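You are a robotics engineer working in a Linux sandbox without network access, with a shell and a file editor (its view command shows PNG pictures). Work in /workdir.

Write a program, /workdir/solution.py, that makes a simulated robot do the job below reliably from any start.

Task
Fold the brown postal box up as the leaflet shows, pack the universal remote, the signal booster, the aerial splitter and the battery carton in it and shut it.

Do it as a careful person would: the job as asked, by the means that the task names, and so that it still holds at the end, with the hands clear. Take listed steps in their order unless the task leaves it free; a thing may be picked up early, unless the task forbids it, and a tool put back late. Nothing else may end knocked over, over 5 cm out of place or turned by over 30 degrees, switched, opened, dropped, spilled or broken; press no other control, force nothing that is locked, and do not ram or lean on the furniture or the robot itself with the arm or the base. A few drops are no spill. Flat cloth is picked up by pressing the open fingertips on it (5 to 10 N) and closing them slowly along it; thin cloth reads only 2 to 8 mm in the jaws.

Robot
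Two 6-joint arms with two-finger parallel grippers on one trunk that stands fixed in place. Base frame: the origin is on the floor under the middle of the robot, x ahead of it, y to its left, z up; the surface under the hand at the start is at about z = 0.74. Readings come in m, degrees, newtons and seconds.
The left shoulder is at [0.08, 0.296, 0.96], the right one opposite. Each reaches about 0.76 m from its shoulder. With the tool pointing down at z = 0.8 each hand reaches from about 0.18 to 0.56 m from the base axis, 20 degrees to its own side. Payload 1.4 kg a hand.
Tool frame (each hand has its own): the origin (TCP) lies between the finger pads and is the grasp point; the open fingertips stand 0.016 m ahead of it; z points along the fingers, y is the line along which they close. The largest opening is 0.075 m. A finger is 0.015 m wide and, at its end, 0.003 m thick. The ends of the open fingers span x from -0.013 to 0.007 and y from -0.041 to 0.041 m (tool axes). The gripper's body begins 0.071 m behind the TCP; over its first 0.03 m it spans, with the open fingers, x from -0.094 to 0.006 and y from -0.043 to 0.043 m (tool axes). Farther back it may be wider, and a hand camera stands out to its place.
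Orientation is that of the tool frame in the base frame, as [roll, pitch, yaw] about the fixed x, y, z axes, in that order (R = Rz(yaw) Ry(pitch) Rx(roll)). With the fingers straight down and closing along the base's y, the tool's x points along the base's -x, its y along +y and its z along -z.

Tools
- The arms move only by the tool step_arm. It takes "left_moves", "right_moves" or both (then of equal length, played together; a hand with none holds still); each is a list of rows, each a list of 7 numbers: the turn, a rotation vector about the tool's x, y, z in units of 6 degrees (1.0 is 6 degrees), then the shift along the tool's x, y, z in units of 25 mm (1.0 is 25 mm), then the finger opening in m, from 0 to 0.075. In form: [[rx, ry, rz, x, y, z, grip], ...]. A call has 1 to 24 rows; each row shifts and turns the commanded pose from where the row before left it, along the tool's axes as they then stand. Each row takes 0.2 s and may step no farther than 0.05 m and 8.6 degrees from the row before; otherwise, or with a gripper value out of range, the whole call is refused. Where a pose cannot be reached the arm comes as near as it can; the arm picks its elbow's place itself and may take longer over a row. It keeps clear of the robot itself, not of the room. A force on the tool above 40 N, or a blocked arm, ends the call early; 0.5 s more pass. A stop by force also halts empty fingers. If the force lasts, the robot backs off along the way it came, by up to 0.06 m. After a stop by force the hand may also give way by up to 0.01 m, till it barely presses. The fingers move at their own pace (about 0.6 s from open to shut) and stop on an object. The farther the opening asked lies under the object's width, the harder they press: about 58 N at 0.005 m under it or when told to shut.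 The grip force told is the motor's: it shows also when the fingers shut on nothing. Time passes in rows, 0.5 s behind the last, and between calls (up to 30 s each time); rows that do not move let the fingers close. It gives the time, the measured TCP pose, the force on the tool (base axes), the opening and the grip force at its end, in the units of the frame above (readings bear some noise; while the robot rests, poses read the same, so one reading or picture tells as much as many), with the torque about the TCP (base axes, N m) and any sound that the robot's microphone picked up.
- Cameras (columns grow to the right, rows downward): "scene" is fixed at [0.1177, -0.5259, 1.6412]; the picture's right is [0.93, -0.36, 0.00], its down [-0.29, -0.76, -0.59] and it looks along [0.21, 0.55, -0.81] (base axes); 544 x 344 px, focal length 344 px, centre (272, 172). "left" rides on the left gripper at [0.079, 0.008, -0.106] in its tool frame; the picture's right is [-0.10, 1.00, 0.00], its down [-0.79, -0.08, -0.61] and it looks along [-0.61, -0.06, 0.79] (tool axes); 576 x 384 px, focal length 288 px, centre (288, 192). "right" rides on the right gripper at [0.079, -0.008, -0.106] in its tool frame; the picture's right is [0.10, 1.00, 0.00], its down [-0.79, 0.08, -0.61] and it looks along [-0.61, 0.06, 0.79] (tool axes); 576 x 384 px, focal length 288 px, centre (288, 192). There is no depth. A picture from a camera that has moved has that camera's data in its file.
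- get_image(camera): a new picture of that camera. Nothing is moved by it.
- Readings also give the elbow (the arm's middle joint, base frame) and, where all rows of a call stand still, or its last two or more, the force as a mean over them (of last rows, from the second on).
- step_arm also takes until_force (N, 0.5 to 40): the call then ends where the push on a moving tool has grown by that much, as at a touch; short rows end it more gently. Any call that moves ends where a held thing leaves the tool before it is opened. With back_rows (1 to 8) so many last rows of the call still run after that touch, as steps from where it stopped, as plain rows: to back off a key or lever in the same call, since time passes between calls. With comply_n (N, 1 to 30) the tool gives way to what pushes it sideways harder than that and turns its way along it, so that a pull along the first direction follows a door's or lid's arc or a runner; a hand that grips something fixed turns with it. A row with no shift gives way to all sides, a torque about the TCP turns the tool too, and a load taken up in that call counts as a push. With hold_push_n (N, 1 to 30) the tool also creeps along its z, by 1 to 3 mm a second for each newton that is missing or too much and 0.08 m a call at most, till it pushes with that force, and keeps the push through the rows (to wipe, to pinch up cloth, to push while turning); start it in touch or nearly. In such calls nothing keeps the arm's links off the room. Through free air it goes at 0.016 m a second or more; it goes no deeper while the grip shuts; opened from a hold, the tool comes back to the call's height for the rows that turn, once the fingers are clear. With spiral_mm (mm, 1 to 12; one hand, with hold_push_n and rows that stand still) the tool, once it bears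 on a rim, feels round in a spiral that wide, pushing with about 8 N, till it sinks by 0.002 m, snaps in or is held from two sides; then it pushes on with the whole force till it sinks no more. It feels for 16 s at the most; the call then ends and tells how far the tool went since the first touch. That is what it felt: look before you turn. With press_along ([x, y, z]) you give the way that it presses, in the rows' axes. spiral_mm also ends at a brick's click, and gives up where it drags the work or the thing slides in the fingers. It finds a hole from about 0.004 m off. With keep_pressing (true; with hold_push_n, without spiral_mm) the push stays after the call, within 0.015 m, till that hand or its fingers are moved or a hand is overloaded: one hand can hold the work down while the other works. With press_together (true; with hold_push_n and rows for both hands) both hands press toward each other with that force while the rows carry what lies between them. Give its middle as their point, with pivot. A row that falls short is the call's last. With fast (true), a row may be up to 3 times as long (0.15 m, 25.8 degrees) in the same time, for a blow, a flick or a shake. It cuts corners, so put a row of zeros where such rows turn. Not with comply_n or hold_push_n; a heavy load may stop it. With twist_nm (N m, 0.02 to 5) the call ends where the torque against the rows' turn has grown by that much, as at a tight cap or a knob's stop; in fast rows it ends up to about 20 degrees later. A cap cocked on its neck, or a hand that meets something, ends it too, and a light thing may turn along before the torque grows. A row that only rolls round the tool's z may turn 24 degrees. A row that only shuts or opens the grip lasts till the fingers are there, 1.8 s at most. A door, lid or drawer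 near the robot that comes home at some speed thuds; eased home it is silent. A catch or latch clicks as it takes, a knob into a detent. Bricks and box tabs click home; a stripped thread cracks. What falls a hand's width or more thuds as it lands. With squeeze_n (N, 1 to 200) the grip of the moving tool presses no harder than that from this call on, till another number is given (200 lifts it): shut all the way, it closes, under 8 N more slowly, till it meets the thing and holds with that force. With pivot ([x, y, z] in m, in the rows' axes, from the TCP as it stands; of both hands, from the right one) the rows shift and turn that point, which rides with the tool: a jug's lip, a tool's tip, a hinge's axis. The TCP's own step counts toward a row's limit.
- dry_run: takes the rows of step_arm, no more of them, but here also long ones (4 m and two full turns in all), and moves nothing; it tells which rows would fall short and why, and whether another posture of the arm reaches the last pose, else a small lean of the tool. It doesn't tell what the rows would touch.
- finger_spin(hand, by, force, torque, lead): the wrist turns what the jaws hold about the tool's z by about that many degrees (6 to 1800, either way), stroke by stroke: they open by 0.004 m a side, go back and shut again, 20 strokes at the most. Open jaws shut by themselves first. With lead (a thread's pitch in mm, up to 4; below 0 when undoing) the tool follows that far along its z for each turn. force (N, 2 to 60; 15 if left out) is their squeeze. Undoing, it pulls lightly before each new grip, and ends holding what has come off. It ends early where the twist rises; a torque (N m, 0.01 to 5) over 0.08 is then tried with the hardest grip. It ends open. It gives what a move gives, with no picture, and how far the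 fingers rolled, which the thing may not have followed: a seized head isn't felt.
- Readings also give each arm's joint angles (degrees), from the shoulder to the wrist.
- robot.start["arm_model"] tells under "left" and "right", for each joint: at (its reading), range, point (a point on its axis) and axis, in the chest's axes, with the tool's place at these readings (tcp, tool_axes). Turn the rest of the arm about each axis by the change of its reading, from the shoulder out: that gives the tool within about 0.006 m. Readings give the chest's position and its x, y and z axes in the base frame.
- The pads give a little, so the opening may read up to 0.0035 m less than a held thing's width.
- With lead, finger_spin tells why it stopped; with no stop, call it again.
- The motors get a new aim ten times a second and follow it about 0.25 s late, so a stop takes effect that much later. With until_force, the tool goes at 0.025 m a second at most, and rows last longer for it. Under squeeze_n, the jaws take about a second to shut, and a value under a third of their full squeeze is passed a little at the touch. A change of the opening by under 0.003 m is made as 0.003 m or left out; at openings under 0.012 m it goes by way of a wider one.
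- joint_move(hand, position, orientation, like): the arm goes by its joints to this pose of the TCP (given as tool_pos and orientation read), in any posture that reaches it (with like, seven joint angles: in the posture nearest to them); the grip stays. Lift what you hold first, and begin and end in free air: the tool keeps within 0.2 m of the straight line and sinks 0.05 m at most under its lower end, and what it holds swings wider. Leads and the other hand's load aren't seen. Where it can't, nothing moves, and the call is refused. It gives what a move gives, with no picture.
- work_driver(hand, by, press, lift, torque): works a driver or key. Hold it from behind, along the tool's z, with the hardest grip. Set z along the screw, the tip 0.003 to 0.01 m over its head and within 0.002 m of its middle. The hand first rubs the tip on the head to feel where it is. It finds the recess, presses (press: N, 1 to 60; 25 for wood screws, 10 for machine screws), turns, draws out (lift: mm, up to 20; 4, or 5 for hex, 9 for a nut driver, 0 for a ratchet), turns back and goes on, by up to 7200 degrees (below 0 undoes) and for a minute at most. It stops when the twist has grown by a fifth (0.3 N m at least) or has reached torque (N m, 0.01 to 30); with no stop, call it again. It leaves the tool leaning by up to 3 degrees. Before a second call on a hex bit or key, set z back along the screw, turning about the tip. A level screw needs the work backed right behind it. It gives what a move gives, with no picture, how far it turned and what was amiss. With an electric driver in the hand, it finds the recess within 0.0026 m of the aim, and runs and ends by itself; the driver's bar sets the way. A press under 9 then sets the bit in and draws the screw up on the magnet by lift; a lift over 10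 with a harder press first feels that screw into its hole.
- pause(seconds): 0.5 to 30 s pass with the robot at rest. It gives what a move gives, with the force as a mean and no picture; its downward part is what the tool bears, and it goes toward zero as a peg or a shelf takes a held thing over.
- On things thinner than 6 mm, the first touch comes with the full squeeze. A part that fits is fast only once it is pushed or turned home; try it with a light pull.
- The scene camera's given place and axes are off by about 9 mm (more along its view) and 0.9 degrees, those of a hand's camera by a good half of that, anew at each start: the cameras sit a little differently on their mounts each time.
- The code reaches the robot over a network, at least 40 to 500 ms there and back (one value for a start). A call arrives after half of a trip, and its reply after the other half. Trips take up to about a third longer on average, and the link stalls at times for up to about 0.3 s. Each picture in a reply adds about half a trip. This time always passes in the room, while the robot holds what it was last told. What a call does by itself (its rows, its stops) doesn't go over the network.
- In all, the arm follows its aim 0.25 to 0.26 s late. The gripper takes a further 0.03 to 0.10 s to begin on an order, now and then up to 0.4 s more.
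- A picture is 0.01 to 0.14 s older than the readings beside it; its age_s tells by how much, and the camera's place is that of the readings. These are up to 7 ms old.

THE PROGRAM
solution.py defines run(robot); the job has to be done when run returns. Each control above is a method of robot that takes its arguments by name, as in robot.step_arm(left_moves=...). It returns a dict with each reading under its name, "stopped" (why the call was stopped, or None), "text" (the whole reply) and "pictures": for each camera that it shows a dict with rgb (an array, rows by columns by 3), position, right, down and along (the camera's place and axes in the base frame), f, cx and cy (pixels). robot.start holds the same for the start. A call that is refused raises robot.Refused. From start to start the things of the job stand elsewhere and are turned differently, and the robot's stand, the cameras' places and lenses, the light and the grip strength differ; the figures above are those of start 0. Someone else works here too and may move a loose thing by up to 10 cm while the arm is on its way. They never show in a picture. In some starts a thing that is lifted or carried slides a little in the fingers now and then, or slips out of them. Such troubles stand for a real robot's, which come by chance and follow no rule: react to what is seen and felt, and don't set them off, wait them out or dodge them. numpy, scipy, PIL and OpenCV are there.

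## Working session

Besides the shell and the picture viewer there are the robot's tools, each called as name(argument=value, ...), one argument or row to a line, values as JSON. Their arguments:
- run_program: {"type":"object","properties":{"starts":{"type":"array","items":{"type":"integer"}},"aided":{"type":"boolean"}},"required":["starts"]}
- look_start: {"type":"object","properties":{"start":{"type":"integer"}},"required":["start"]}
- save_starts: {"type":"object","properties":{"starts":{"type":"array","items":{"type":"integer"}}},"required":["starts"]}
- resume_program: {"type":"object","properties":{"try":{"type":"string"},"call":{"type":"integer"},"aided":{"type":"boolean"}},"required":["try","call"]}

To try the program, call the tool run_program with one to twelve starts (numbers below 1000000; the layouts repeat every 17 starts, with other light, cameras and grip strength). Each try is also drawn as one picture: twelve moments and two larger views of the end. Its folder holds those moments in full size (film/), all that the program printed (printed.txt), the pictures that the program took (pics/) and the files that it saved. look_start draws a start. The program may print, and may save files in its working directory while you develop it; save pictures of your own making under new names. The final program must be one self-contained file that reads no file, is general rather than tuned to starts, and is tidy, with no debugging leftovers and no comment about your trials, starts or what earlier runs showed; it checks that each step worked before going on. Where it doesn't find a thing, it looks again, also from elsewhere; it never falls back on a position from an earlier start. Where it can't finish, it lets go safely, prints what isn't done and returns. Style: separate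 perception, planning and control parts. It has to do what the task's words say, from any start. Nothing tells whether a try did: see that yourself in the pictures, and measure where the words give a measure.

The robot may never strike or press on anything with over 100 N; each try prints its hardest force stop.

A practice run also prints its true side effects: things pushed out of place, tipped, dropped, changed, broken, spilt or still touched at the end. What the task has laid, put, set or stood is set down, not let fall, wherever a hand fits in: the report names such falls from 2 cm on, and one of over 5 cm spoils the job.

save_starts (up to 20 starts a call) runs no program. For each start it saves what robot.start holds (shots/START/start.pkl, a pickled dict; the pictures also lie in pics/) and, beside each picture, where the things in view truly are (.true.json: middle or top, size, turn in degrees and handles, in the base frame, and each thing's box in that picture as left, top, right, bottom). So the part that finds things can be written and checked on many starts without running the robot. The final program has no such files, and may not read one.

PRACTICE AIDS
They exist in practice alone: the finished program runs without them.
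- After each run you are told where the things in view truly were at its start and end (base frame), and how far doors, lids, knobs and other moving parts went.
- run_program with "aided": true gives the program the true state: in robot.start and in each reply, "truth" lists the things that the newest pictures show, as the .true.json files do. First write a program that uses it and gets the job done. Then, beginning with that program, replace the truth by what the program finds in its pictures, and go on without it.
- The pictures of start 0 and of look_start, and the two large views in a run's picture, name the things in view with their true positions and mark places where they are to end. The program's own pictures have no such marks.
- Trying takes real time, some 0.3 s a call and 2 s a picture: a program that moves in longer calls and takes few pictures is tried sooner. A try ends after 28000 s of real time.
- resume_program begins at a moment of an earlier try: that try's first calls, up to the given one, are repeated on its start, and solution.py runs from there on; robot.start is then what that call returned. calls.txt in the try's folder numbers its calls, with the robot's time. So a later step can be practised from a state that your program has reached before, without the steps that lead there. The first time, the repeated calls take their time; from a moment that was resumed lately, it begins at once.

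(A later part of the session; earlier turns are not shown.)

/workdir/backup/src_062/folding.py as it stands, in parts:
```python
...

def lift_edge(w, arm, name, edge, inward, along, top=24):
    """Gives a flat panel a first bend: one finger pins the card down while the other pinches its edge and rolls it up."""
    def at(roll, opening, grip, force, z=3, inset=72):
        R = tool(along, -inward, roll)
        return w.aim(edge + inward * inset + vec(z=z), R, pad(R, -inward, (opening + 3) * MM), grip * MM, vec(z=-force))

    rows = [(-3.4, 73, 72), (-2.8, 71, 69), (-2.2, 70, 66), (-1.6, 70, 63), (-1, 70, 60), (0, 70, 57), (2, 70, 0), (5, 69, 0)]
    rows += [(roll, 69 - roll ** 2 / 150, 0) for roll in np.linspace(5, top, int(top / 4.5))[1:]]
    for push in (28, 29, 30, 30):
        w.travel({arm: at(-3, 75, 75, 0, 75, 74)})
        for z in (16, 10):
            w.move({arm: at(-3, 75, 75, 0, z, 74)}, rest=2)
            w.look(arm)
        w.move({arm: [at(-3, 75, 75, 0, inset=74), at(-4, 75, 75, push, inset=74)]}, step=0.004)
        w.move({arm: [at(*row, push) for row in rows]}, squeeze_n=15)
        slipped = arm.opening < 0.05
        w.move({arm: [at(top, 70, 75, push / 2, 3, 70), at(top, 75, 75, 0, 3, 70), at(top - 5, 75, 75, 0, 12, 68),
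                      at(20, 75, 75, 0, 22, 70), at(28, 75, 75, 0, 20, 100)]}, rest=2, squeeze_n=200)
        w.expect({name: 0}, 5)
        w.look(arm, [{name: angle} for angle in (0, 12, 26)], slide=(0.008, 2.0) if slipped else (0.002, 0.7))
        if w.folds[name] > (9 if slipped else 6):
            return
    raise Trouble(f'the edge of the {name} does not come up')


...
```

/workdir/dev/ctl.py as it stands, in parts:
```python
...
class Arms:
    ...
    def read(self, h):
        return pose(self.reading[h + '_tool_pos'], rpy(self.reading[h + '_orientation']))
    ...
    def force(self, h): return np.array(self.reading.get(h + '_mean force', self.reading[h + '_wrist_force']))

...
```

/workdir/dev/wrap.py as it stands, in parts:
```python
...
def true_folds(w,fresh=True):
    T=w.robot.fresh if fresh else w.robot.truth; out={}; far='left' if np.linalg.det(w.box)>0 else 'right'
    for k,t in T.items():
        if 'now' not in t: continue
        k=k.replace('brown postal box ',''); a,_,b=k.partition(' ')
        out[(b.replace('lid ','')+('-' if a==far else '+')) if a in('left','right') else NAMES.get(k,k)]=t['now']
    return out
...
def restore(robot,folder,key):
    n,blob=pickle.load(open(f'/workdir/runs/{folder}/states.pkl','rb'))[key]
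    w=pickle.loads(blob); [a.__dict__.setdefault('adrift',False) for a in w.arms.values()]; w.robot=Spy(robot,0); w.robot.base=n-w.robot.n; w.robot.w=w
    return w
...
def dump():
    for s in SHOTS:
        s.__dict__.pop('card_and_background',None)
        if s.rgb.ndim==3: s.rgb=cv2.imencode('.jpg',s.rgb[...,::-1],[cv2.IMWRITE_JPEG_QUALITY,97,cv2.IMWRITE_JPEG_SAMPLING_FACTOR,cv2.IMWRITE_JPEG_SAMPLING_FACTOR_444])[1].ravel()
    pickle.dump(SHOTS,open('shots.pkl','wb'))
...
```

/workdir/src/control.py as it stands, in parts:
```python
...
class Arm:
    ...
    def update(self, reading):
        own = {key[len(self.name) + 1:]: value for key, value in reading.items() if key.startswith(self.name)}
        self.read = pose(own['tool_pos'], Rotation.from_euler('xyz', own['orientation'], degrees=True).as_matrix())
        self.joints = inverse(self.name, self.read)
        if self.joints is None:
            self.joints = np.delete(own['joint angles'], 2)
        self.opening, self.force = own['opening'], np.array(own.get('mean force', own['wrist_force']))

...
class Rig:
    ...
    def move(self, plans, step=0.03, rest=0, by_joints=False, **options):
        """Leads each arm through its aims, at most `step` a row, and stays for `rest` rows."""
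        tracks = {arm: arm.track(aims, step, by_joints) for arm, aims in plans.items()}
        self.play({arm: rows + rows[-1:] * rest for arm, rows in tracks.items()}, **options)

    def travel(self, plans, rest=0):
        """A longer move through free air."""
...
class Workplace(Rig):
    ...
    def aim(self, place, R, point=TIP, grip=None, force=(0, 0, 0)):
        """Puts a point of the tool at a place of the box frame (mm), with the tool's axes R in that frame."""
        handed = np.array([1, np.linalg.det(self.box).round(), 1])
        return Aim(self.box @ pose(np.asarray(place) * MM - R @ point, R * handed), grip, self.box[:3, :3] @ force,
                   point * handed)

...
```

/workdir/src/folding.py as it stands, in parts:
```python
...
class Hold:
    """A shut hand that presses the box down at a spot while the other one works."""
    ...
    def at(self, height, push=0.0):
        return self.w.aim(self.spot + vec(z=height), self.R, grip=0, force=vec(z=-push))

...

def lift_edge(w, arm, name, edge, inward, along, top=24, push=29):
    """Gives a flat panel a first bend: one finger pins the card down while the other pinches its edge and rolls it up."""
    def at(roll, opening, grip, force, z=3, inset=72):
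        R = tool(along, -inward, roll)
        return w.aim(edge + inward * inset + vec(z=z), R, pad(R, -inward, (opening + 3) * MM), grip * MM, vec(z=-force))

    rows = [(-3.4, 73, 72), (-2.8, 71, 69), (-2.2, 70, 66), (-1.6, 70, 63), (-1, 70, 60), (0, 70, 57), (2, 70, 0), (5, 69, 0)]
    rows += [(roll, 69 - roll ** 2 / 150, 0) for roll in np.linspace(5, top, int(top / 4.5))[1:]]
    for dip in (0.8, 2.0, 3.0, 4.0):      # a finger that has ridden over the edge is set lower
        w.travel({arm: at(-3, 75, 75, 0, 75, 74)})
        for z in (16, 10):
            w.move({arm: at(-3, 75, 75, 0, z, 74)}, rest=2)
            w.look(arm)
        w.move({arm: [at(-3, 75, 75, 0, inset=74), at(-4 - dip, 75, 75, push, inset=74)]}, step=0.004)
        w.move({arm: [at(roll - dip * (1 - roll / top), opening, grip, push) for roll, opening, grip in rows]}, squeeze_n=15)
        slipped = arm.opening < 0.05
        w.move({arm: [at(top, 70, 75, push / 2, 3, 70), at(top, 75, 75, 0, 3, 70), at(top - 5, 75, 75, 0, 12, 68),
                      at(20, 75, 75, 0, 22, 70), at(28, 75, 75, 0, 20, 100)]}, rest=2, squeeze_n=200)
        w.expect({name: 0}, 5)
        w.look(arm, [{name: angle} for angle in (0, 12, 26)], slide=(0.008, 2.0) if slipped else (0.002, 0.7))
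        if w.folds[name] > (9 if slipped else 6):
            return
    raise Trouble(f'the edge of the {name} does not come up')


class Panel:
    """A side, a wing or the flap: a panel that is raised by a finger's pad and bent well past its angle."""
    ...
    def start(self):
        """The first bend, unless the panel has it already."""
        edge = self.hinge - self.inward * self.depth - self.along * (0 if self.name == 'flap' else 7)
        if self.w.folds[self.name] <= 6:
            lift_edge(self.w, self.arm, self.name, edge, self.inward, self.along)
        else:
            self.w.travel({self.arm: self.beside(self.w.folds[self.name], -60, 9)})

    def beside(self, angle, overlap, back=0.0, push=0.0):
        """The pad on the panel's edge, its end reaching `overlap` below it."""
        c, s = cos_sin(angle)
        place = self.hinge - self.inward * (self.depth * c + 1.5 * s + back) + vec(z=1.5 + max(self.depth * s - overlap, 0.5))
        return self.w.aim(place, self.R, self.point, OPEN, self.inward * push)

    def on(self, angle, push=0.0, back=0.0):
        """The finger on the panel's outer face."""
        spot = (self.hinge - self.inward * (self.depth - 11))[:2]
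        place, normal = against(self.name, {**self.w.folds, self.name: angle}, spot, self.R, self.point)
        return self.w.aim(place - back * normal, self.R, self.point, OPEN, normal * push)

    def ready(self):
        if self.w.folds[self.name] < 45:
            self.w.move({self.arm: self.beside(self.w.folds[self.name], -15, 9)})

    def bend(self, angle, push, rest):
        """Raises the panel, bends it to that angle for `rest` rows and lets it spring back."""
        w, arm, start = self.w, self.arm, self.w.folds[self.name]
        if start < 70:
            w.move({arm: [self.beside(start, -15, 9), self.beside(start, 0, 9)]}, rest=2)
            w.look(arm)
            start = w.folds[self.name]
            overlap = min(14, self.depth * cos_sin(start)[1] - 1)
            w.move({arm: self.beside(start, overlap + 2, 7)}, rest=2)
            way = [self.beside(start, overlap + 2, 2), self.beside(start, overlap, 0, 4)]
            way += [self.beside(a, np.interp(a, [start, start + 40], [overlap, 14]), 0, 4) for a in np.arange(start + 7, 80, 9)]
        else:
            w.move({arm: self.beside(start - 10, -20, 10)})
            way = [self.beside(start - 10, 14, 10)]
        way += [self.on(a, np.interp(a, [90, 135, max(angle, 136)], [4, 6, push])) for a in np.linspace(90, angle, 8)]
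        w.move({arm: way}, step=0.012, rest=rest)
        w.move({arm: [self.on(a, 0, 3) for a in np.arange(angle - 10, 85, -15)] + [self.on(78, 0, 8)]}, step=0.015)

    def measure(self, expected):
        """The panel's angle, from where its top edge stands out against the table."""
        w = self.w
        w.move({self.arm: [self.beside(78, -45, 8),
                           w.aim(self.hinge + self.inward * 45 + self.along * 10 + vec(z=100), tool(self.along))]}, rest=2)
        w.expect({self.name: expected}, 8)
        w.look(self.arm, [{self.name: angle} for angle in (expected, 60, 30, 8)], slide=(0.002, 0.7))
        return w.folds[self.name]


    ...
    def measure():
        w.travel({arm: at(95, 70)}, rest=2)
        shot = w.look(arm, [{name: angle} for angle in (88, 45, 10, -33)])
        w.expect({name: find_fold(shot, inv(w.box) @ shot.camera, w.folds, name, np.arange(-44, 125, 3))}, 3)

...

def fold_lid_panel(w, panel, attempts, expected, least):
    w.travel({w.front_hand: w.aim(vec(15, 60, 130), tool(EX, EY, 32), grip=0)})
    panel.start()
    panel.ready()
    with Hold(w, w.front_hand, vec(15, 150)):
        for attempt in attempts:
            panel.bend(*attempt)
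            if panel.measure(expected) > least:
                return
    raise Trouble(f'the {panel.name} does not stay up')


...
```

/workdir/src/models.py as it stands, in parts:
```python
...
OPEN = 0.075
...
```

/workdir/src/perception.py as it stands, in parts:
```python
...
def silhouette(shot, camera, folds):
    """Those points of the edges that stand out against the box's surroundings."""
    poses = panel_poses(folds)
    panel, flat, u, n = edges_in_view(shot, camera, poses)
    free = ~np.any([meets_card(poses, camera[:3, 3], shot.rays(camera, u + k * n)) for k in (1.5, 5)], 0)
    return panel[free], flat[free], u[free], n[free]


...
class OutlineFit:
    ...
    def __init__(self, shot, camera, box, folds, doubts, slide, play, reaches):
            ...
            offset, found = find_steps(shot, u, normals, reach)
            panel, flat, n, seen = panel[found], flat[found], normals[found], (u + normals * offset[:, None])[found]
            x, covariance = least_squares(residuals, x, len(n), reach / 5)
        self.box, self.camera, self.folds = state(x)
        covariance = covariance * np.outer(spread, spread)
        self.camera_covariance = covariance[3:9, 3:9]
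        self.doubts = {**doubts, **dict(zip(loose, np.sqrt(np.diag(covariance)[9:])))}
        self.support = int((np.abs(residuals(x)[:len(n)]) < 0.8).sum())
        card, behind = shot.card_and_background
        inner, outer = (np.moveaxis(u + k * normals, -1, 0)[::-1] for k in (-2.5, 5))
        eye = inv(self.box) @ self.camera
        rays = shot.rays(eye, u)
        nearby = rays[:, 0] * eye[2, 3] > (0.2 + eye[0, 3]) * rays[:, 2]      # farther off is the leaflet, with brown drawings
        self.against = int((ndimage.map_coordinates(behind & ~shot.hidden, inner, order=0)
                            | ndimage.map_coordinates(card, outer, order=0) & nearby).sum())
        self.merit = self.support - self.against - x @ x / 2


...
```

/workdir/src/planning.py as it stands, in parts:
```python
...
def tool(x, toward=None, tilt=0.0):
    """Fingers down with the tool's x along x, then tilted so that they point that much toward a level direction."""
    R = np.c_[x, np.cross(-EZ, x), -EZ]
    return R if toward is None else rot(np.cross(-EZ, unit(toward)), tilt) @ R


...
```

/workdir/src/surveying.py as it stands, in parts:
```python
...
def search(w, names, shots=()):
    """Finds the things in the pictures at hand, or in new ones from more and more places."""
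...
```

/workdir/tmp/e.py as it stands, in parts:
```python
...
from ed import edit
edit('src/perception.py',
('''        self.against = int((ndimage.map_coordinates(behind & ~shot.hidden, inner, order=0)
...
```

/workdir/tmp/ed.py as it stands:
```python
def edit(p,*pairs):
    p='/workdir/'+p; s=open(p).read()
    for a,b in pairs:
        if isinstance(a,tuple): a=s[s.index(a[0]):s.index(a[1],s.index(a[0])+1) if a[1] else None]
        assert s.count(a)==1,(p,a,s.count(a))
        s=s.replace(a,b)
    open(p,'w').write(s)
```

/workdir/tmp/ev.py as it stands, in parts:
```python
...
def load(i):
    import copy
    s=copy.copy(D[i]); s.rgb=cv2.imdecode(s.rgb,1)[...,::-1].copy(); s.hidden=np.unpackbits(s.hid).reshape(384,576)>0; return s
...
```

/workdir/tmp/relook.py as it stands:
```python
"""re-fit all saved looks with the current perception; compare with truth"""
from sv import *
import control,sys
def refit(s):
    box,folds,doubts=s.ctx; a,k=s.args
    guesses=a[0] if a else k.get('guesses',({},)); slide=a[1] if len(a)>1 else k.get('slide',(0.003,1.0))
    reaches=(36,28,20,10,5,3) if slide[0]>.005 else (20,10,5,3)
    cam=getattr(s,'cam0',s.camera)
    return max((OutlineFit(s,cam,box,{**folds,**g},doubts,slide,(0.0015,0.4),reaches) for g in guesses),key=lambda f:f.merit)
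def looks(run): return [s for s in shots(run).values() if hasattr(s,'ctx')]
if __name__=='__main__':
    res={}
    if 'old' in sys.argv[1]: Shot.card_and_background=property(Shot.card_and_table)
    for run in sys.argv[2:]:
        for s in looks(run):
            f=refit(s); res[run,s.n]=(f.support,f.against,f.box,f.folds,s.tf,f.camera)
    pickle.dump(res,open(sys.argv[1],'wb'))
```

```bash
cd /workdir && W=175 tmp/lg 082_start68 255 262; W=175 tmp/lg 082_start68 288 296;  W=175 tmp/lg 082_start68 318 330; echo; W=175 tmp/lg 082_start66 94 104; W=175 tmp/lg 082_start66 120 134
```

```text
 [255] t435 stand_by/reach 8 l p[287.7 349.2 200.4] F[3 0 0] o75.0 
== [255] t435 8 folding and locking the front wall: box(396,41,-89) inner=89 rim=91 front=89 fear+=90 fear-=90 side+=90 side-=89 bear+=86 bear-=86
 [256] t438 fold_wing/fold_lid_panel 10 l p[381.6 -9.1 147.3] F[-4 2 -0] o0.0 
 [257] t441 start/lift_edge 12 r p[287.7 -192.5 86.4] F[-1 -1 2] o75.0 
 [258] t442 start/lift_edge 4 r p[288.8 -192.2 27] F[-0 -1 2] o75.0 
 [259] LOOK r sup 80 ag 0 shift [0.7 -0.1 0.1] dbox [1.5 -0.1] be [-1.3 -1.2] -0.2 | true bear+=86 bear-=86 side+=90 rim=91 inner=89 side-=89 | off {}
 [260] t444 start/lift_edge 3 r p[286 -192.1 21.4] F[-1 -2 2] o75.0 
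 [261] LOOK r sup 62 ag 0 shift [0.4 -0.1 -0.3] dbox [0.7 -0.7] be [-0.7 -1.9] -0.1 | true bear+=86 bear-=86 side+=90 rim=91 inner=89 side-=89 | off {}
 [262] t448 start/lift_edge 11 r p[284.5 -192.2 17.2] F[3 2 4] o74.8 stopped in row 11 (right hand): the force on the tool passed its limit at 41 N (the readings are from afte
TROUBLE folding the lid's near wing: stopped in row 11 (right hand): the force on the tool passed its limit at 41 N (the readings are from after the stop); the commanded pose 
 [288] t492 start/lift_edge 12 r p[305.1 -190.8 25.3] F[-2 -2 20] o40.8 
 [289] t495 start/lift_edge 8 r p[328.9 -192.3 53.3] F[-4 -1 1] o74.5 
 [290] LOOK r sup 87 ag 0 shift [0.3 0.1 -0.3] dbox [1.2 1.4] be [-0.7 0.1] -0.4 | true wing+=2 bear+=86 bear-=86 side+=90 rim=91 inner=89 side-=89 | off {}
 [291] t497 start/lift_edge 4 r p[282.2 -194.5 87.1] F[2 1 -0] o74.5 
 [292] t498 start/lift_edge 4 r p[286.2 -192.8 29.3] F[-0 0 2] o74.5 
 [293] LOOK r sup 73 ag 0 shift [-0 -0.3 0.1] dbox [-0.4 -1.2] be [-1.1 -1] -0.3 | true wing+=2 bear+=86 bear-=86 side+=90 rim=91 inner=89 side-=89 | off {}
 [294] t500 start/lift_edge 3 r p[286.8 -192.1 22.9] F[-1 -1 2] o74.5 
 [295] LOOK r sup 64 ag 0 shift [0.2 -0 0.2] dbox [0.2 -0.9] be [-0.9 -1.9] -0.3 | true wing+=2 bear+=86 bear-=86 side+=90 rim=91 inner=89 side-=89 | off {}
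 [296] t504 start/lift_edge 12 r p[284.4 -190.9 18.4] F[3 1 4] o74.3 stopped in row 12 (right hand): the force on the tool passed its limit at 40 N (the readings are from afte
TROUBLE folding the lid's near wing: stopped in row 12 (right hand): the force on the tool passed its limit at 40 N (the readings are from after the stop); the commanded pose 
 [318] LOOK r sup 83 ag 0 shift [0.9 -0.3 0.2] dbox [1.8 -0.6] be [-1.7 -1.6] -0.3 | true wing+=2 bear+=86 bear-=86 side+=90 rim=91 inner=89 side-=89 | off {}
 [319] t542 start/lift_edge 3 r p[286.2 -191.4 22.9] F[-0 -1 2] o74.5 
 [320] LOOK r sup 65 ag 1 shift [0.5 0 -0.1] dbox [0.8 -0.5] be [-0.9 -2.1] -0.2 | true wing+=2 bear+=86 bear-=86 side+=90 rim=91 inner=89 side-=89 | off {}
 [321] t545 start/lift_edge 11 r p[277.3 -194.1 12.7] F[8 2 34] o73.7 
 [322] t548 start/lift_edge 12 r p[298.2 -191.5 28.4] F[-1 -1 23] o56.8 G7 
 [323] t551 start/lift_edge 8 r p[328.6 -191.3 54.7] F[-3 -2 2] o74.6 
 [324] LOOK r sup 86 ag 0 shift [0.4 0.7 -0.1] dbox [0.1 0.8] be [-0.8 -0.3] -0.2 | true wing+=16 bear+=86 bear-=86 side+=90 rim=91 inner=89 side-=89 | off {}
 [325] t553 fold_lid_panel/ready 5 r p[278.7 -205.6 47.6] F[3 1 -2] o74.6 
 [326] t554 fold_lid_panel/__enter__ 3 l p[377.5 -98.6 96.9] F[-4 2 0] o0.0 
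 [327] t556 __enter__/press 3 l p[378.7 -99.7 34.8] F[0 0 1] o0.0 
 [328] t558 __enter__/press 11 l p[376.9 -97.8 17.5] F[-3 2 20] o0.0 
 [329] t560 fold_lid_panel/bend 4 r p[280.2 -204 33.8] F[-1 -0 2] o74.6 
 [330] LOOK r sup 103 ag 0 shift [0.1 -0.1 0] dbox [-0.3 -1.3] be [-1.1 -1.6] -0.1 | true wing+=16 bear+=86 bear-=86 side+=90 side-=89 inner=89 | off {}

 [94] t172 bring_box/slide_box 6 l p[318.5 92.8 28.2] F[2 0 -2] o0.0 r p[321.6 -135.5 25.7] F[-1 -0 -2] o0.0 
 [95] t175 bring_box/slide_box 7 l p[315.9 92.6 160.3] F[0 -1 -2] o0.0 r p[323.9 -135.6 156.3] F[1 1 -1] o0.0 
 [96] LOOK r sup 175 ag 0 shift [-0.3 0.3 0.1] dbox [-10 2.6] be [0.8 -0.4] -0.2 | true | off {}
 [97] t176 far_side/raise_side 2 r p[317.9 -105.8 121.5] F[1 0 2] o0.0 
 [98] t180 start/lift_edge 13 l p[463.9 62.5 91.6] F[-6 5 -0] o75.1 
 [99] t182 start/lift_edge 4 l p[463.1 64.2 33.9] F[-0 -0 2] o75.1 
 [100] LOOK l sup 95 ag 0 shift [0.2 0.4 0.6] dbox [1.6 0.4] be [2.3 0.1] -0.6 | true | off {}
 [101] t183 start/lift_edge 3 l p[460.8 63.7 26.1] F[1 -1 1] o75.1 
 [102] LOOK l sup 88 ag 0 shift [-0.2 0.5 0.2] dbox [0.4 0.3] be [2.7 0.3] -0.7 | true | off {}
 [103] t187 start/lift_edge 11 l p[464.3 64.3 13.5] F[-9 1 30] o74.0 
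 [104] t191 start/lift_edge 12 l p[453.4 62.7 32.1] F[1 -1 7] o58.1 stopped in row 12 (left hand): the force on the tool passed its limit at 40 N (the readings are from after 
TROUBLE raising the far side: stopped in row 12 (left hand): the force on the tool passed its limit at 40 N (the readings are from after the stop); the commanded pose is now t
 [120] LOOK l sup 188 ag 0 shift [0.1 0.1 0.1] dbox [0.2 -1.8] be [-0.4 -1.1] -0.3 | true side-=12 | off {}
 [121] t221 stand_by/rise 1 l p[282.3 69.3 221.9] F[2 -3 0] o72.9 
 [122] t223 stand_by/reach 7 l p[299 340 200.9] F[3 1 0] o72.9 
 [123] t225 far_side/raise_side 7 r p[319.6 -103.1 121.9] F[0 -0 2] o0.0 
 [124] t229 raise_side/start 12 l p[476.1 76.5 96.7] F[-6 2 -0] o72.9 
 [125] t230 raise_side/ready 2 l p[470.3 79 52.8] F[-2 -1 1] o72.9 
 [126] t231 raise_side/__enter__ 3 r p[331.9 -6.1 89.4] F[-3 -1 1] o0.0 
 [127] t233 __enter__/press 3 r p[333 -5.5 27.5] F[-1 -0 2] o0.0 
 [128] t235 __enter__/press 9 r p[332.4 -7.1 13.3] F[-0 -1 22] o0.0 
 [129] t237 raise_side/bend 4 l p[473.9 77.4 38.1] F[-1 -0 1] o72.9 
 [130] LOOK l sup 92 ag 0 shift [0.3 0.3 0.3] dbox [1.8 0.6] be [1.3 -0.5] -0.2 | true side-=12 | off {}
 [131] t239 raise_side/bend 3 l p[469.6 77.6 27] F[1 0 1] o72.9 
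 [132] t244 raise_side/bend 24 l p[376.6 83.2 39.5] F[8 -1 20] o73.4 G3 
 [133] t247 raise_side/bend 11 l p[376.1 83.3 38.6] F[7 -0 18] o73.4 G3 
 [134] t250 raise_side/bend 9 l p[434.9 77.1 59.7] F[-4 2 1] o72.9 
```

```bash
cd /workdir && cat src/control.py; sed -n '/^class Workplace/,$p' src/planning.py | head -5; grep -n "class Workplace" src/*.py
```

```text
from perception import *

# ======================================================================================================================
# Control
# ======================================================================================================================


class Trouble(Exception):
    """A step has not worked out."""


class Aim:
    """A wanted tool pose in the base frame, with the opening and the force that a point of the tool is to exert."""

    def __init__(self, T, grip=None, force=(0, 0, 0), point=TIP):
        self.T, self.grip, self.force, self.point = T, grip, np.array(force, float), point


class Arm:
    """One arm's readings, its calibration, and the pose that it was last told."""

    def __init__(self, name, start):
        self.name = name
        self.update(start)
        self.commanded, self.grip, self.adrift = self.read, OPEN, False
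        self.given_mount = self.mount = inv(self.read) @ Shot(name, start['pictures'][name]).camera
        self.offsets, self.gains, self.hidden = np.zeros(6), np.ones(3), None
        self.shift, self.twist = vec(), np.eye(3)

    def update(self, reading):
        own = {key[len(self.name) + 1:]: value for key, value in reading.items() if key.startswith(self.name)}
        self.read = pose(own['tool_pos'], Rotation.from_euler('xyz', own['orientation'], degrees=True).as_matrix())
        self.joints = inverse(self.name, self.read)
        if self.joints is None:
            self.joints = np.delete(own['joint angles'], 2)
        self.opening, self.force = own['opening'], np.array(own.get('mean force', own['wrist_force']))

    def modelled(self, joints):
        return forward(self.name, joints + self.offsets + sag(self.name, joints))

    def pose(self):
        """Where the tool truly is: by the calibration, and by what the last look has added to it."""
        T = self.modelled(self.joints)
        return pose(T[:3, 3] + self.shift, self.twist @ T[:3, :3])

    def command(self, aim):
        """The pose to command so that the soft joints put the tool at the aim and exert its force there."""
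        T = pose(aim.T[:3, 3] - self.shift, self.twist.T @ aim.T[:3, :3])
        q = inverse(self.name, T)
        if q is None:
            raise Trouble(f'the {self.name} arm cannot reach {T[:3, 3].round(2)}')
        torque = jacobian(self.name, q).T @ np.r_[aim.force, np.cross(T[:3, :3] @ aim.point, aim.force)]
        q = q - self.offsets - sag(self.name, q) + np.degrees(torque / JOINT_STIFFNESS)
        return forward(self.name, np.clip(q, JOINT_LIMITS[:, 0] + 1.5, JOINT_LIMITS[:, 1] - 1.5))

    def within_reach(self, T):
        """The pose, moved toward the shoulder if the arm would have to stretch out for it."""
        out = unit((T[:3, 3] - shoulder(self.name)) * [1, 1, 0])
        for nearer in (shifted(T, -back * out) for back in np.arange(0, 0.15, 0.01)):
            q = inverse(self.name, nearer)
            if q is not None and q[2] > JOINT_LIMITS[2, 0] + 12:
                return nearer
        return T

    def track(self, aims, step, by_joints):
        """The rows' poses and openings that lead through the aims."""
        rows, last, grip = [], self.commanded, self.grip
        for aim in aims if isinstance(aims, list) else [aims]:
            T, before, grip = self.command(aim), grip, grip if aim.grip is None else aim.grip
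            a, b = inverse(self.name, last), inverse(self.name, T)
            if b is None:
                raise Trouble(f'the {self.name} arm cannot reach {T[:3, 3].round(2)}')
            for count in range(1, 200):
                shares = np.arange(count + 1) / count
                way = [forward(self.name, a + t * (b - a)) if by_joints and a is not None else blend(last, T, t)
                       for t in shares]
                if all(distance <= step and angle <= 8 for distance, angle in map(gap, way, way[1:])):
                    break
            rows += [(P, before + t * (grip - before) if grip else 0) for P, t in zip(way[1:], shares[1:])]
            last = T
        return rows

    def row(self, T, grip):
        """The step_arm row toward a pose."""
        distance, angle = gap(self.commanded, T)
        T = blend(self.commanded, T, 1 / max(1, distance / 0.049, angle / 8.5))
        D = inv(self.commanded) @ T
        self.commanded, self.grip = T, float(np.clip(grip, 0, OPEN))
        return [*(log_rot(D[:3, :3]) / 6).tolist(), *(D[:3, 3] / 0.025).tolist(), self.grip]


class Rig:
    """The robot: moves both arms and takes pictures."""

    def __init__(self, robot):
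        self.robot = robot
        self.arms = {name: Arm(name, robot.start) for name in SIDE}
        self.clicks, self.carrying, self.grasp = 0, None, None

    def other(self, arm):
        return self.arms['left' if arm.name == 'right' else 'right']

    def note(self, reading):
        self.clicks += reading['text'].count('click')
        for arm in self.arms.values():
            arm.update(reading)
        return reading

    def play(self, tracks, **options):
        """Plays {arm: [(pose, opening), ...]}, a row for each."""
        count = max(len(track) for track in tracks.values())
        tracks = {arm: track + track[-1:] * (count - len(track)) for arm, track in tracks.items()}
        done = 0
        while done < count:
            rows = {arm.name + '_moves': [arm.row(*row) for row in track[done:done + 24]] for arm, track in tracks.items()}
            reading = self.note(self.robot.step_arm(**rows, **options))
            short = re.search(r'(left|right) hand out of reach.*?row (\d+).*?short by ([\d.]+) m and ([\d.]+)', reading['text'])
            if reading['stopped']:
                for arm in self.arms.values():      # a stop leaves both arms where they are, so both are led on again
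                    tracks.setdefault(arm, [(arm.commanded, arm.grip)] * count)
                    arm.commanded, arm.adrift = arm.read, True
                if 'held thing' not in reading['stopped']:
                    raise Trouble(reading['stopped'])
                if self.carrying:
                    raise Trouble(f'the {self.carrying} slipped out of the fingers')
                row = re.search(r'row (\d+)', reading['stopped'])
                done = min(done + max(1, int(row.group(1)) - 1 if row else 1), count - 1)
            elif short:
                done += int(short.group(2))
                for arm, track in tracks.items():
                    arm.commanded, arm.adrift = track[done - 1][0], True
                if float(short.group(3)) > 0.006 or float(short.group(4)) > 3:
                    self.arms[short.group(1)].commanded = self.arms[short.group(1)].read
                    raise Trouble(f'the {short.group(1)} arm cannot take a pose')
            else:
                done += 24

    def anchor(self, arm):
        """After a stop the rows go on from a pose that is only roughly known; a move by the joints sets it anew."""
        T = arm.commanded
        angles = Rotation.from_matrix(T[:3, :3]).as_euler('xyz', degrees=True)
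        try:
            self.note(self.robot.joint_move(hand=arm.name, position=T[:3, 3].tolist(), orientation=angles.tolist(),
                                            like=np.insert(arm.joints, 2, 0).tolist()))
            arm.adrift = False
        except self.robot.Refused:
            pass

    def move(self, plans, step=0.03, rest=0, by_joints=False, **options):
        """Leads each arm through its aims, at most `step` a row, and stays for `rest` rows."""
        tracks = {arm: arm.track(aims, step, by_joints) for arm, aims in plans.items()}
        self.play({arm: rows + rows[-1:] * rest for arm, rows in tracks.items()}, **options)

    def travel(self, plans, rest=0):
        """A longer move through free air."""
        for arm in plans:
            arm.shift, arm.twist = vec(), np.eye(3)
        self.move(plans, step=0.045, rest=rest, by_joints=True)
        for arm in plans:
            if arm.adrift:
                self.anchor(arm)

    def rise(self, *arms, height=0.11):
        poses = {arm: arm.pose() for arm in arms}
        self.move({arm: Aim(arm.within_reach(shifted(T, vec(z=max(0, TABLE + height - T[2, 3]))))) for arm, T in poses.items()})

    def withdraw(self):
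        """Loosens the jaws and draws each hand back along its fingers; one that is shut holds the work down till last."""
        self.play({arm: [(arm.commanded, arm.opening + 0.012 * (arm.opening > 0.001))] * 3 for arm in self.arms.values()})
        for arm in sorted(self.arms.values(), key=lambda arm: -arm.opening):
            T = arm.pose()
            if T[2, 3] < TABLE + 0.19:
                self.move({arm: [Aim(T), Aim(arm.within_reach(T @ pose(vec(z=-0.06), np.eye(3))))]}, step=0.012, squeeze_n=200)

    def shoot(self, arm):
        shot = Shot(arm.name, self.robot.get_image(camera=arm.name)['pictures'][arm.name], arm.given_mount)
        if shot.joints is None:
            shot.joints = arm.joints
        arm.joints = shot.joints
        return self.located(shot)

    def located(self, shot):
        """The shot with its camera's pose and colours by the calibration."""
        arm = self.arms[shot.name]
        shot.camera, shot.gains = arm.modelled(shot.joints) @ arm.mount, arm.gains
        if arm.hidden is not None:
            shot.hidden = arm.hidden if arm.opening > OPEN - 0.004 else filled_in(arm.hidden)
        return shot


class Workplace(Rig):
    """The robot with what it knows of the table, the box and the things."""

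    def __init__(self, robot):
        super().__init__(robot)
        self.box = self.front_hand = self.lid_hand = self.far_place = self.near_place = None
        self.edge = self.table = self.leaflet = None
        self.folds, self.doubts = dict(FLAT), dict(FLAT)
        self.places, self.packed = {}, []

    def expect(self, angles, doubt):
        self.folds.update(angles)
        self.doubts.update(dict.fromkeys(angles, doubt))

    def aim(self, place, R, point=TIP, grip=None, force=(0, 0, 0)):
        """Puts a point of the tool at a place of the box frame (mm), with the tool's axes R in that frame."""
        handed = np.array([1, np.linalg.det(self.box).round(), 1])
        return Aim(self.box @ pose(np.asarray(place) * MM - R @ point, R * handed), grip, self.box[:3, :3] @ force,
                   point * handed)

    def look(self, arm, guesses=({},), slide=(0.003, 1.0), leeway=0.6):
        """Brings the box's place, its folds and the arm's pose up to date by a picture from that hand."""
        shot, reaches = self.shoot(arm), (36, 28, 20, 10, 5, 3) if slide[0] > 0.005 else (20, 10, 5, 3)
        fit = max((OutlineFit(shot, shot.camera, self.box, {**self.folds, **guess}, self.doubts, slide, (0.0015, 0.4),
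                              reaches) for guess in guesses), key=lambda fit: fit.merit)
        self.fit = fit
        if fit.against > max(15, leeway * fit.support):
            raise Trouble('the box is not where, or not as, it was last seen')
        if fit.support >= 12:
            seen, modelled = fit.camera @ inv(arm.mount), shot.camera @ inv(arm.mount)
            arm.shift, arm.twist = seen[:3, 3] - modelled[:3, 3], seen[:3, :3] @ modelled[:3, :3].T
            self.box, self.folds, shot.camera = fit.box, fit.folds, fit.camera
            self.doubts = {name: doubt and max(doubt, 1.5) for name, doubt in fit.doubts.items()}
        return shot
src/control.py:191:class Workplace(Rig):
```

```bash
cd /workdir && cat tmp/lifts.py; cat > tmp/t.py <<'EOF'
import re,glob,collections,numpy as np
rows=[]
for f in sorted(glob.glob('/workdir/runs/08[2]_*/log.txt')+glob.glob('/workdir/runs/06[789]_*/log.txt')):
    L=open(f,errors='ignore').read().split('\n'); step=0
    for i,l in enumerate(L):
        m=re.match(r'== \[\d+\] t\d+ (\d+)',l)
        if m: step=int(m.group(1))+1
        if 'lift_edge' in l and i>1 and 'LOOK' in L[i-1] and 'lift_edge' in L[i-2] and 'LOOK' in L[i-3] and 'lift_edge' in L[i-4] and 'lift_edge' in L[i-5]:
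            F=float(re.search(r'F\[\s*\S+\s+\S+\s+(\S+?)\]',l).group(1))
            stop='S1' if 'stopped' in l else 'S2' if 'stopped' in L[i+1] and 'force' in L[i+1] else ''
            o=re.search(r' o([\d.]+)',L[i+1])
            rows.append((f.split('/')[-2],step,F,stop,float(o.group(1)) if o and not stop else None))
by=collections.defaultdict(list)
for r in rows: by[r[1]].append(r)
for k,v in sorted(by.items()):
    print(k,len(v),' '.join('%s%s'%(int(r[2]),r[3] or ('x' if r[4]<50 else '')) for r in sorted(v,key=lambda r:r[2])))
EOF
python tmp/t.py
```

```text
import re,glob,sys,numpy as np
rows=[]
for run in sys.argv[1:]:
  for f in sorted(glob.glob(f'/workdir/runs/{run}_start*/log.txt')):
    L=open(f).read().split('\n'); step=1
    for i,l in enumerate(L):
        m=re.match(r'== .*? t\d+ (\d+)',l)
        if m: step=int(m[1])+1
        m=re.search(r'\[(\d+)\] t\d+ \S*lift_edge (\d+)  (\w) p\[(.*?)\] F\[(.*?)\] o(\S+)',l)
        if m and 'lift_edge' in L[i-1] and 'LOOK' in L[i-2] and 'lift_edge' in L[i+1] and 'stopped' not in L[i-1]:
            p=re.search(r'p\[(.*?)\] F\[(.*?)\]',L[i-1]); k={1:'side-',2:'side+',8:'inner',9:'wing+',10:'wing-',11:'flap'}.get(step,'x')
            if float(p[2].split()[2])<15: continue
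            a=re.search(r'true.*?'+re.escape(k)+r'=(\d+).*\| off',L[i+2]); ang=int(a[1]) if a else 0
            if k=='inner':
                a=re.search(r'true.*?rim=(\d+).*\| off',L[i+2]); ang+=int(a[1]) if a else 0
            P,Q=np.array(p[1].split(),float),np.array(m[4].split(),float); d=Q-P
            inw={'side-':-d[0],'wing-':-d[0],'side+':d[0],'wing+':d[0]}.get(k,abs(d[1])); o=float(m[6]); top=np.radians(33 if k=='inner' else 24)
            slip=37.5-o/2*np.cos(top)+16*np.sin(top)-inw; outer=inw+37.5-o/2*np.cos(top)-16*np.sin(top)
            rows.append((k,ang,f"{f.split('/')[-2][9:]}:o{o:.0f} in{slip:.0f} out{outer:.0f} a{ang}"))
for k in sorted({r[0] for r in rows}):
    R=sorted((r for r in rows if r[0]==k),key=lambda r:r[1]); print(k,len(R),' | '.join(r[2] for r in R))
1 39 27 28 28x 28 29x 29 29 29 29 29x 29 30 30 30 30 30x 30 30 30 30x 30x 30 30x 30 30 30 30 30S2 30 30 31x 31 31x 31 31x 31 31 32x 32
2 37 27 27 27 27 28 28 28 28 28 28 28 28 28 28x 28 28x 28x 28 28 28x 28 29x 29 29 30 30x 30 30x 30 30 30x 30x 31x 31 31 32 34
8 33 28 28 28 29 29 29 29 30 30 30 30 30 30 30 30 30 30 30 30 30 30 30 30 30 31 31 31 31 31 31 32 32 32
9 38 4S1 4S1 4S1 21 24 25 25 25 26 26 26 26 26 26 27 27 27 28 28 29 29 29 30 30 31 32x 32x 32x 33 33 34x 34x 34 34 34 35 38 39S2
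10 40 29x 29x 29x 30x 30x 30 30 30 30 30 30 30 30 30x 30 30 30 30 30 30x 30x 30 30x 30 31 31 31x 31x 31 31x 31 31x 31 31x 31 31 31 32 32 32x
11 33 27 28 28 29 29 30 30 30 30 30 30 30 30 30 30 30 30 31 31x 31 31 31x 31 31 31 31 31 31 31x 31x 31 32 33
```

```bash
cd /workdir && cat tmp/cmp.py && cd tmp && (python relook.py before.pkl 082_start70 082_start67 082_start63 > /dev/null 2>&1; cd .. && python - <<'EOF'
import sys; sys.path.insert(0,'tmp')
from ed import edit
edit('src/perception.py',
("""        card, behind = shot.card_and_background
        inner, outer = (np.moveaxis(u + k * normals, -1, 0)[::-1] for k in (-2.5, 5))
        eye = inv(self.box) @ self.camera
        rays = shot.rays(eye, u)
""","""        eye, (card, behind) = inv(self.box) @ self.camera, shot.card_and_background
        _, _, u, normals = silhouette(shot, eye, self.folds)
        inner, outer = (np.moveaxis(u + k * normals, -1, 0)[::-1] for k in (-2.5, 5))
        rays = shot.rays(eye, u)
"""))
edit('src/folding.py',
("def lift_edge(w, arm, name, edge, inward, along, top=24, push=29):","def lift_edge(w, arm, name, edge, inward, along, top=24):"),
("""        w.move({arm: [at(-3, 75, 75, 0, inset=74), at(-4 - dip, 75, 75, push, inset=74)]}, step=0.004)
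""","""        w.move({arm: [at(-3, 75, 75, 0, inset=74), at(-4 - dip, 75, 75, 20, inset=74)]}, step=0.004)
        push = 29 + np.clip(21 - arm.force[2], -9, 5)
        w.move({arm: at(-4 - dip, 75, 75, push, inset=74)}, step=0.004)
"""),
("""[self.on(78, 0, 8)]}, step=0.015)
""","""[self.on(78, 0, 8)]}, step=0.015)
        w.move({arm: self.beside(78, -45, 8)})
"""),
("""        w.move({self.arm: [self.beside(78, -45, 8),
                           w.aim(self.hinge + self.inward * 45 + self.along * 10 + vec(z=100), tool(self.along))]}, rest=2)
""","""        w.travel({self.arm: w.aim(self.hinge + self.inward * 45 + self.along * 10 + vec(z=100), tool(self.along), grip=OPEN)}, rest=2)
"""),
("""def fold_lid_panel(w, panel, attempts, expected, least):
""","""def fold_lid_panel(w, panel, attempts, expected, least):
    if w.doubts[panel.name] and panel.measure(expected) > least:      # an earlier attempt has left it up
        return
"""))
EOF
cd tmp; python relook.py after.pkl 082_start70 082_start67 082_start63 >/dev/null 2>&1; python - <<'EOF'
import pickle,numpy as np
a=pickle.load(open('before.pkl','rb')); b=pickle.load(open('after.pkl','rb'))
print(len(a),len(b))
for k in a:
    x,y=a[k],b[k]
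    d={n:(round(x[3][n]),round(y[3][n]),x[4].get(n)) for n in x[3] if abs(x[3][n]-y[3][n])>2}
    if d or abs(x[1]-y[1])>3: print(k,x[:2],y[:2],d)
EOF
)
```

```text
from sv import *
A,B=(pickle.load(open(f,'rb')) for f in sys.argv[1:3])
for k in A:
    a,b=A[k],B[k]; d=(inv(a[2])@b[2])[:2,3]/MM
    ea={n:round(a[3][n]-t) for n,t in a[4].items() if abs(a[3][n]-t)>6 and 'ear' not in n}; eb={n:round(b[3][n]-t) for n,t in b[4].items() if abs(b[3][n]-t)>6 and 'ear' not in n}
    if np.abs(d).max()>1.2 or b[1]>max(12,.3*b[0]) or ea!=eb: print(k,a[:2],b[:2],d,ea,eb)
print(len(A),np.mean([a[0] for a in A.values()]),np.mean([a[0] for a in B.values()]))
185 185
('082_start70', 173) (110, 0) (108, 0) {'back ear+': (10, 45, 86.0)}
('082_start70', 293) (80, 2) (74, 0) {'wing-': (60, 95, 97.7)}
('082_start67', 76) (163, 16) (163, 0) {}
('082_start67', 192) (109, 1) (109, 1) {'back ear-': (86, 45, 87.7)}
('082_start63', 449) (155, 12) (155, 8) {}
```

```bash
cd /workdir && cat > solution.py <<'EOF'
import sys; sys.path.insert(0,'/workdir/dev')
from wrap import *
def run(robot):
    w=restore(robot,'082_start70',10); W[0]=w
    TRACE.update(bend='right'); TRACE_KEYS.append('wing-')
    try:
        p=Panel(w,'wing-',w.lid_hand,vec(-96.8,238),vec(1),41.6,EY)
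        w.travel({w.front_hand: w.aim(vec(15, 60, 130), tool(EX, EY, 32), grip=0)})
        p.start(); p.ready()
        with Hold(w, w.front_hand, vec(15, 150)):
            for a in ((165,11,10),(165,11,20),(168,14,18),(165,11,20)):
                p.bend(*a); print(a,p.measure(95),true_folds(w).get('wing-'))
    finally: dump()
EOF
python -c "
import pickle; print(pickle.load(open('runs/082_start70/states.pkl','rb'))[10][0])"
```

```text
271
```

resume_program(
  try="082_start70",
  call=271,
  aided=true,
)

```text
start 70: the program ran to its end; ended at 552 s after 68 calls; force stops 0; side effects: none; picture: runs/083_start70/film.png
truly, at the start (base frame, m): brown postal box middle [0.494, -0.02, 0.741], turned 163.0 degrees; universal remote middle [0.619, 0.35, 0.749], turned 53.0 degrees; brown postal box inside top [0.493, -0.021, 0.743], turned 163.0 degrees; signal booster middle [0.547, -0.428, 0.751], turned -12.0 degrees; aerial splitter middle [0.775, -0.311, 0.748], turned -102.0 degrees; battery carton middle [0.389, 0.297, 0.748], turned 36.0 degrees; brown postal box right lid wing middle [0.323, -0.188, 0.741], turned to 0.0 degrees (shut 90.0, open 0.0); brown postal box right front ear middle [0.403, 0.119, 0.741], turned to -0.0 degrees (shut 90.0, open 0.0); brown postal box right back ear middle [0.343, -0.085, 0.741], turned to 0.0 degrees (shut 90.0, open 0.0); brown postal box lid middle [0.435, -0.218, 0.741], turned to 0.0 degrees (shut 90.0, open 0.0); brown postal box back wall middle [0.463, -0.122, 0.741], turned to -0.0 degrees (shut 90.0, open 0.0); brown postal box right side middle [0.373, 0.016, 0.741], turned to 0.0 degrees (shut 90.0, open 0.0); brown postal box lid flap middle [0.407, -0.311, 0.741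], turned to 0.0 degrees (shut 90.0, open 0.0); brown postal box wall top middle [0.532, 0.109, 0.741], turned to -0.0 degrees (shut 90.0, open 0.0); brown postal box inner wall middle [0.54, 0.135, 0.741], turned to -0.0 degrees (shut 90.0, open 0.0); brown postal box front wall middle [0.524, 0.082, 0.741], turned to -0.0 degrees (shut 90.0, open 0.0)
truly, at the end (base frame, m): brown postal box middle [0.416, 0.015, 0.742], turned -180.0 degrees; universal remote middle [0.619, 0.35, 0.749], turned 53.0 degrees; brown postal box inside top [0.416, 0.013, 0.743], turned -180.0 degrees; signal booster middle [0.547, -0.428, 0.751], turned -12.0 degrees; aerial splitter middle [0.775, -0.311, 0.748], turned -102.0 degrees; battery carton middle [0.389, 0.297, 0.748], turned 36.0 degrees; brown postal box back wall middle [0.417, -0.091, 0.742], turned to -0.0 degrees (shut 90.0, open 0.0); brown postal box right back ear middle [0.342, -0.066, 0.766], turned to 85.7 degrees (shut 90.0, open 0.0); brown postal box left lid wing middle [0.518, -0.195, 0.76], turned to 78.6 degrees (shut 90.0, open 0.0); brown postal box lid middle [0.417, -0.192, 0.741], turned to 0.0 degrees (shut 90.0, open 0.0); brown postal box left back ear middle [0.491, -0.064, 0.766], turned to 87.1 degrees (shut 90.0, open 0.0); brown postal box lid flap middle [0.418, -0.289, 0.742], turned to 0.1 degrees (shut 90.0, open 0.0); brown postal box right lid wing middle [0.322, -0.196, 0.76], turned to 93.7 degrees (shut 90.0, open 0.0); brown postal box right side middle [0.314, 0.015, 0.766], turned to 89.2 degrees (shut 90.0, open 0.0); brown postal box left side middle [0.518, 0.016, 0.766], turned to 89.2 degrees (shut 90.0, open 0.0); brown postal box wall top middle [0.416, 0.094, 0.791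], turned to 90.5 degrees (shut 90.0, open 0.0)
truly, parts that move: brown postal box right lid wing turns from 90 (shut) to 0 (open) degrees: 0 at the start, 0 to 166.8 on the way, 93.7 at the end; brown postal box right front ear turns from 90 (shut) to 0 (open) degrees: -0 at the start, -69.6 to 156.8 on the way, 89.6 at the end; brown postal box right back ear turns from 90 (shut) to 0 (open) degrees: 0 at the start, -69.6 to 160 on the way, 85.7 at the end; brown postal box lid turns from 90 (shut) to 0 (open) degrees: 0 at the start, 0 to 0.1 on the way, 0 at the end; brown postal box back wall turns from 90 (shut) to 0 (open) degrees: -0 at the start, -0.1 to -0 on the way, -0 at the end; brown postal box right side turns from 90 (shut) to 0 (open) degrees: 0 at the start, 0 to 158.2 on the way, 89.2 at the end; brown postal box lid flap turns from 90 (shut) to 0 (open) degrees: 0 at the start, 0 to 0.1 on the way, 0.1 at the end; brown postal box wall top turns from 90 (shut) to 0 (open) degrees: -0 at the start, -0 to 97.1 on the way, 90.5 at the end
(165, 11, 10) 94.90927054227637 98.0
(165, 11, 20) 79.00568180788213 78.4
(168, 14, 18) 79.03443701954679 78.5
(165, 11, 20) 78.71695789129332 78.6
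```

```bash
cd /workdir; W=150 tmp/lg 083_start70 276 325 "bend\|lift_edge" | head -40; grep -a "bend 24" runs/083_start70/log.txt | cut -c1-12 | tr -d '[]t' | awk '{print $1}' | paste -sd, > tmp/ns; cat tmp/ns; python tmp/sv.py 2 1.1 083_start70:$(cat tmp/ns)
```

```text
293,305,317,329
```

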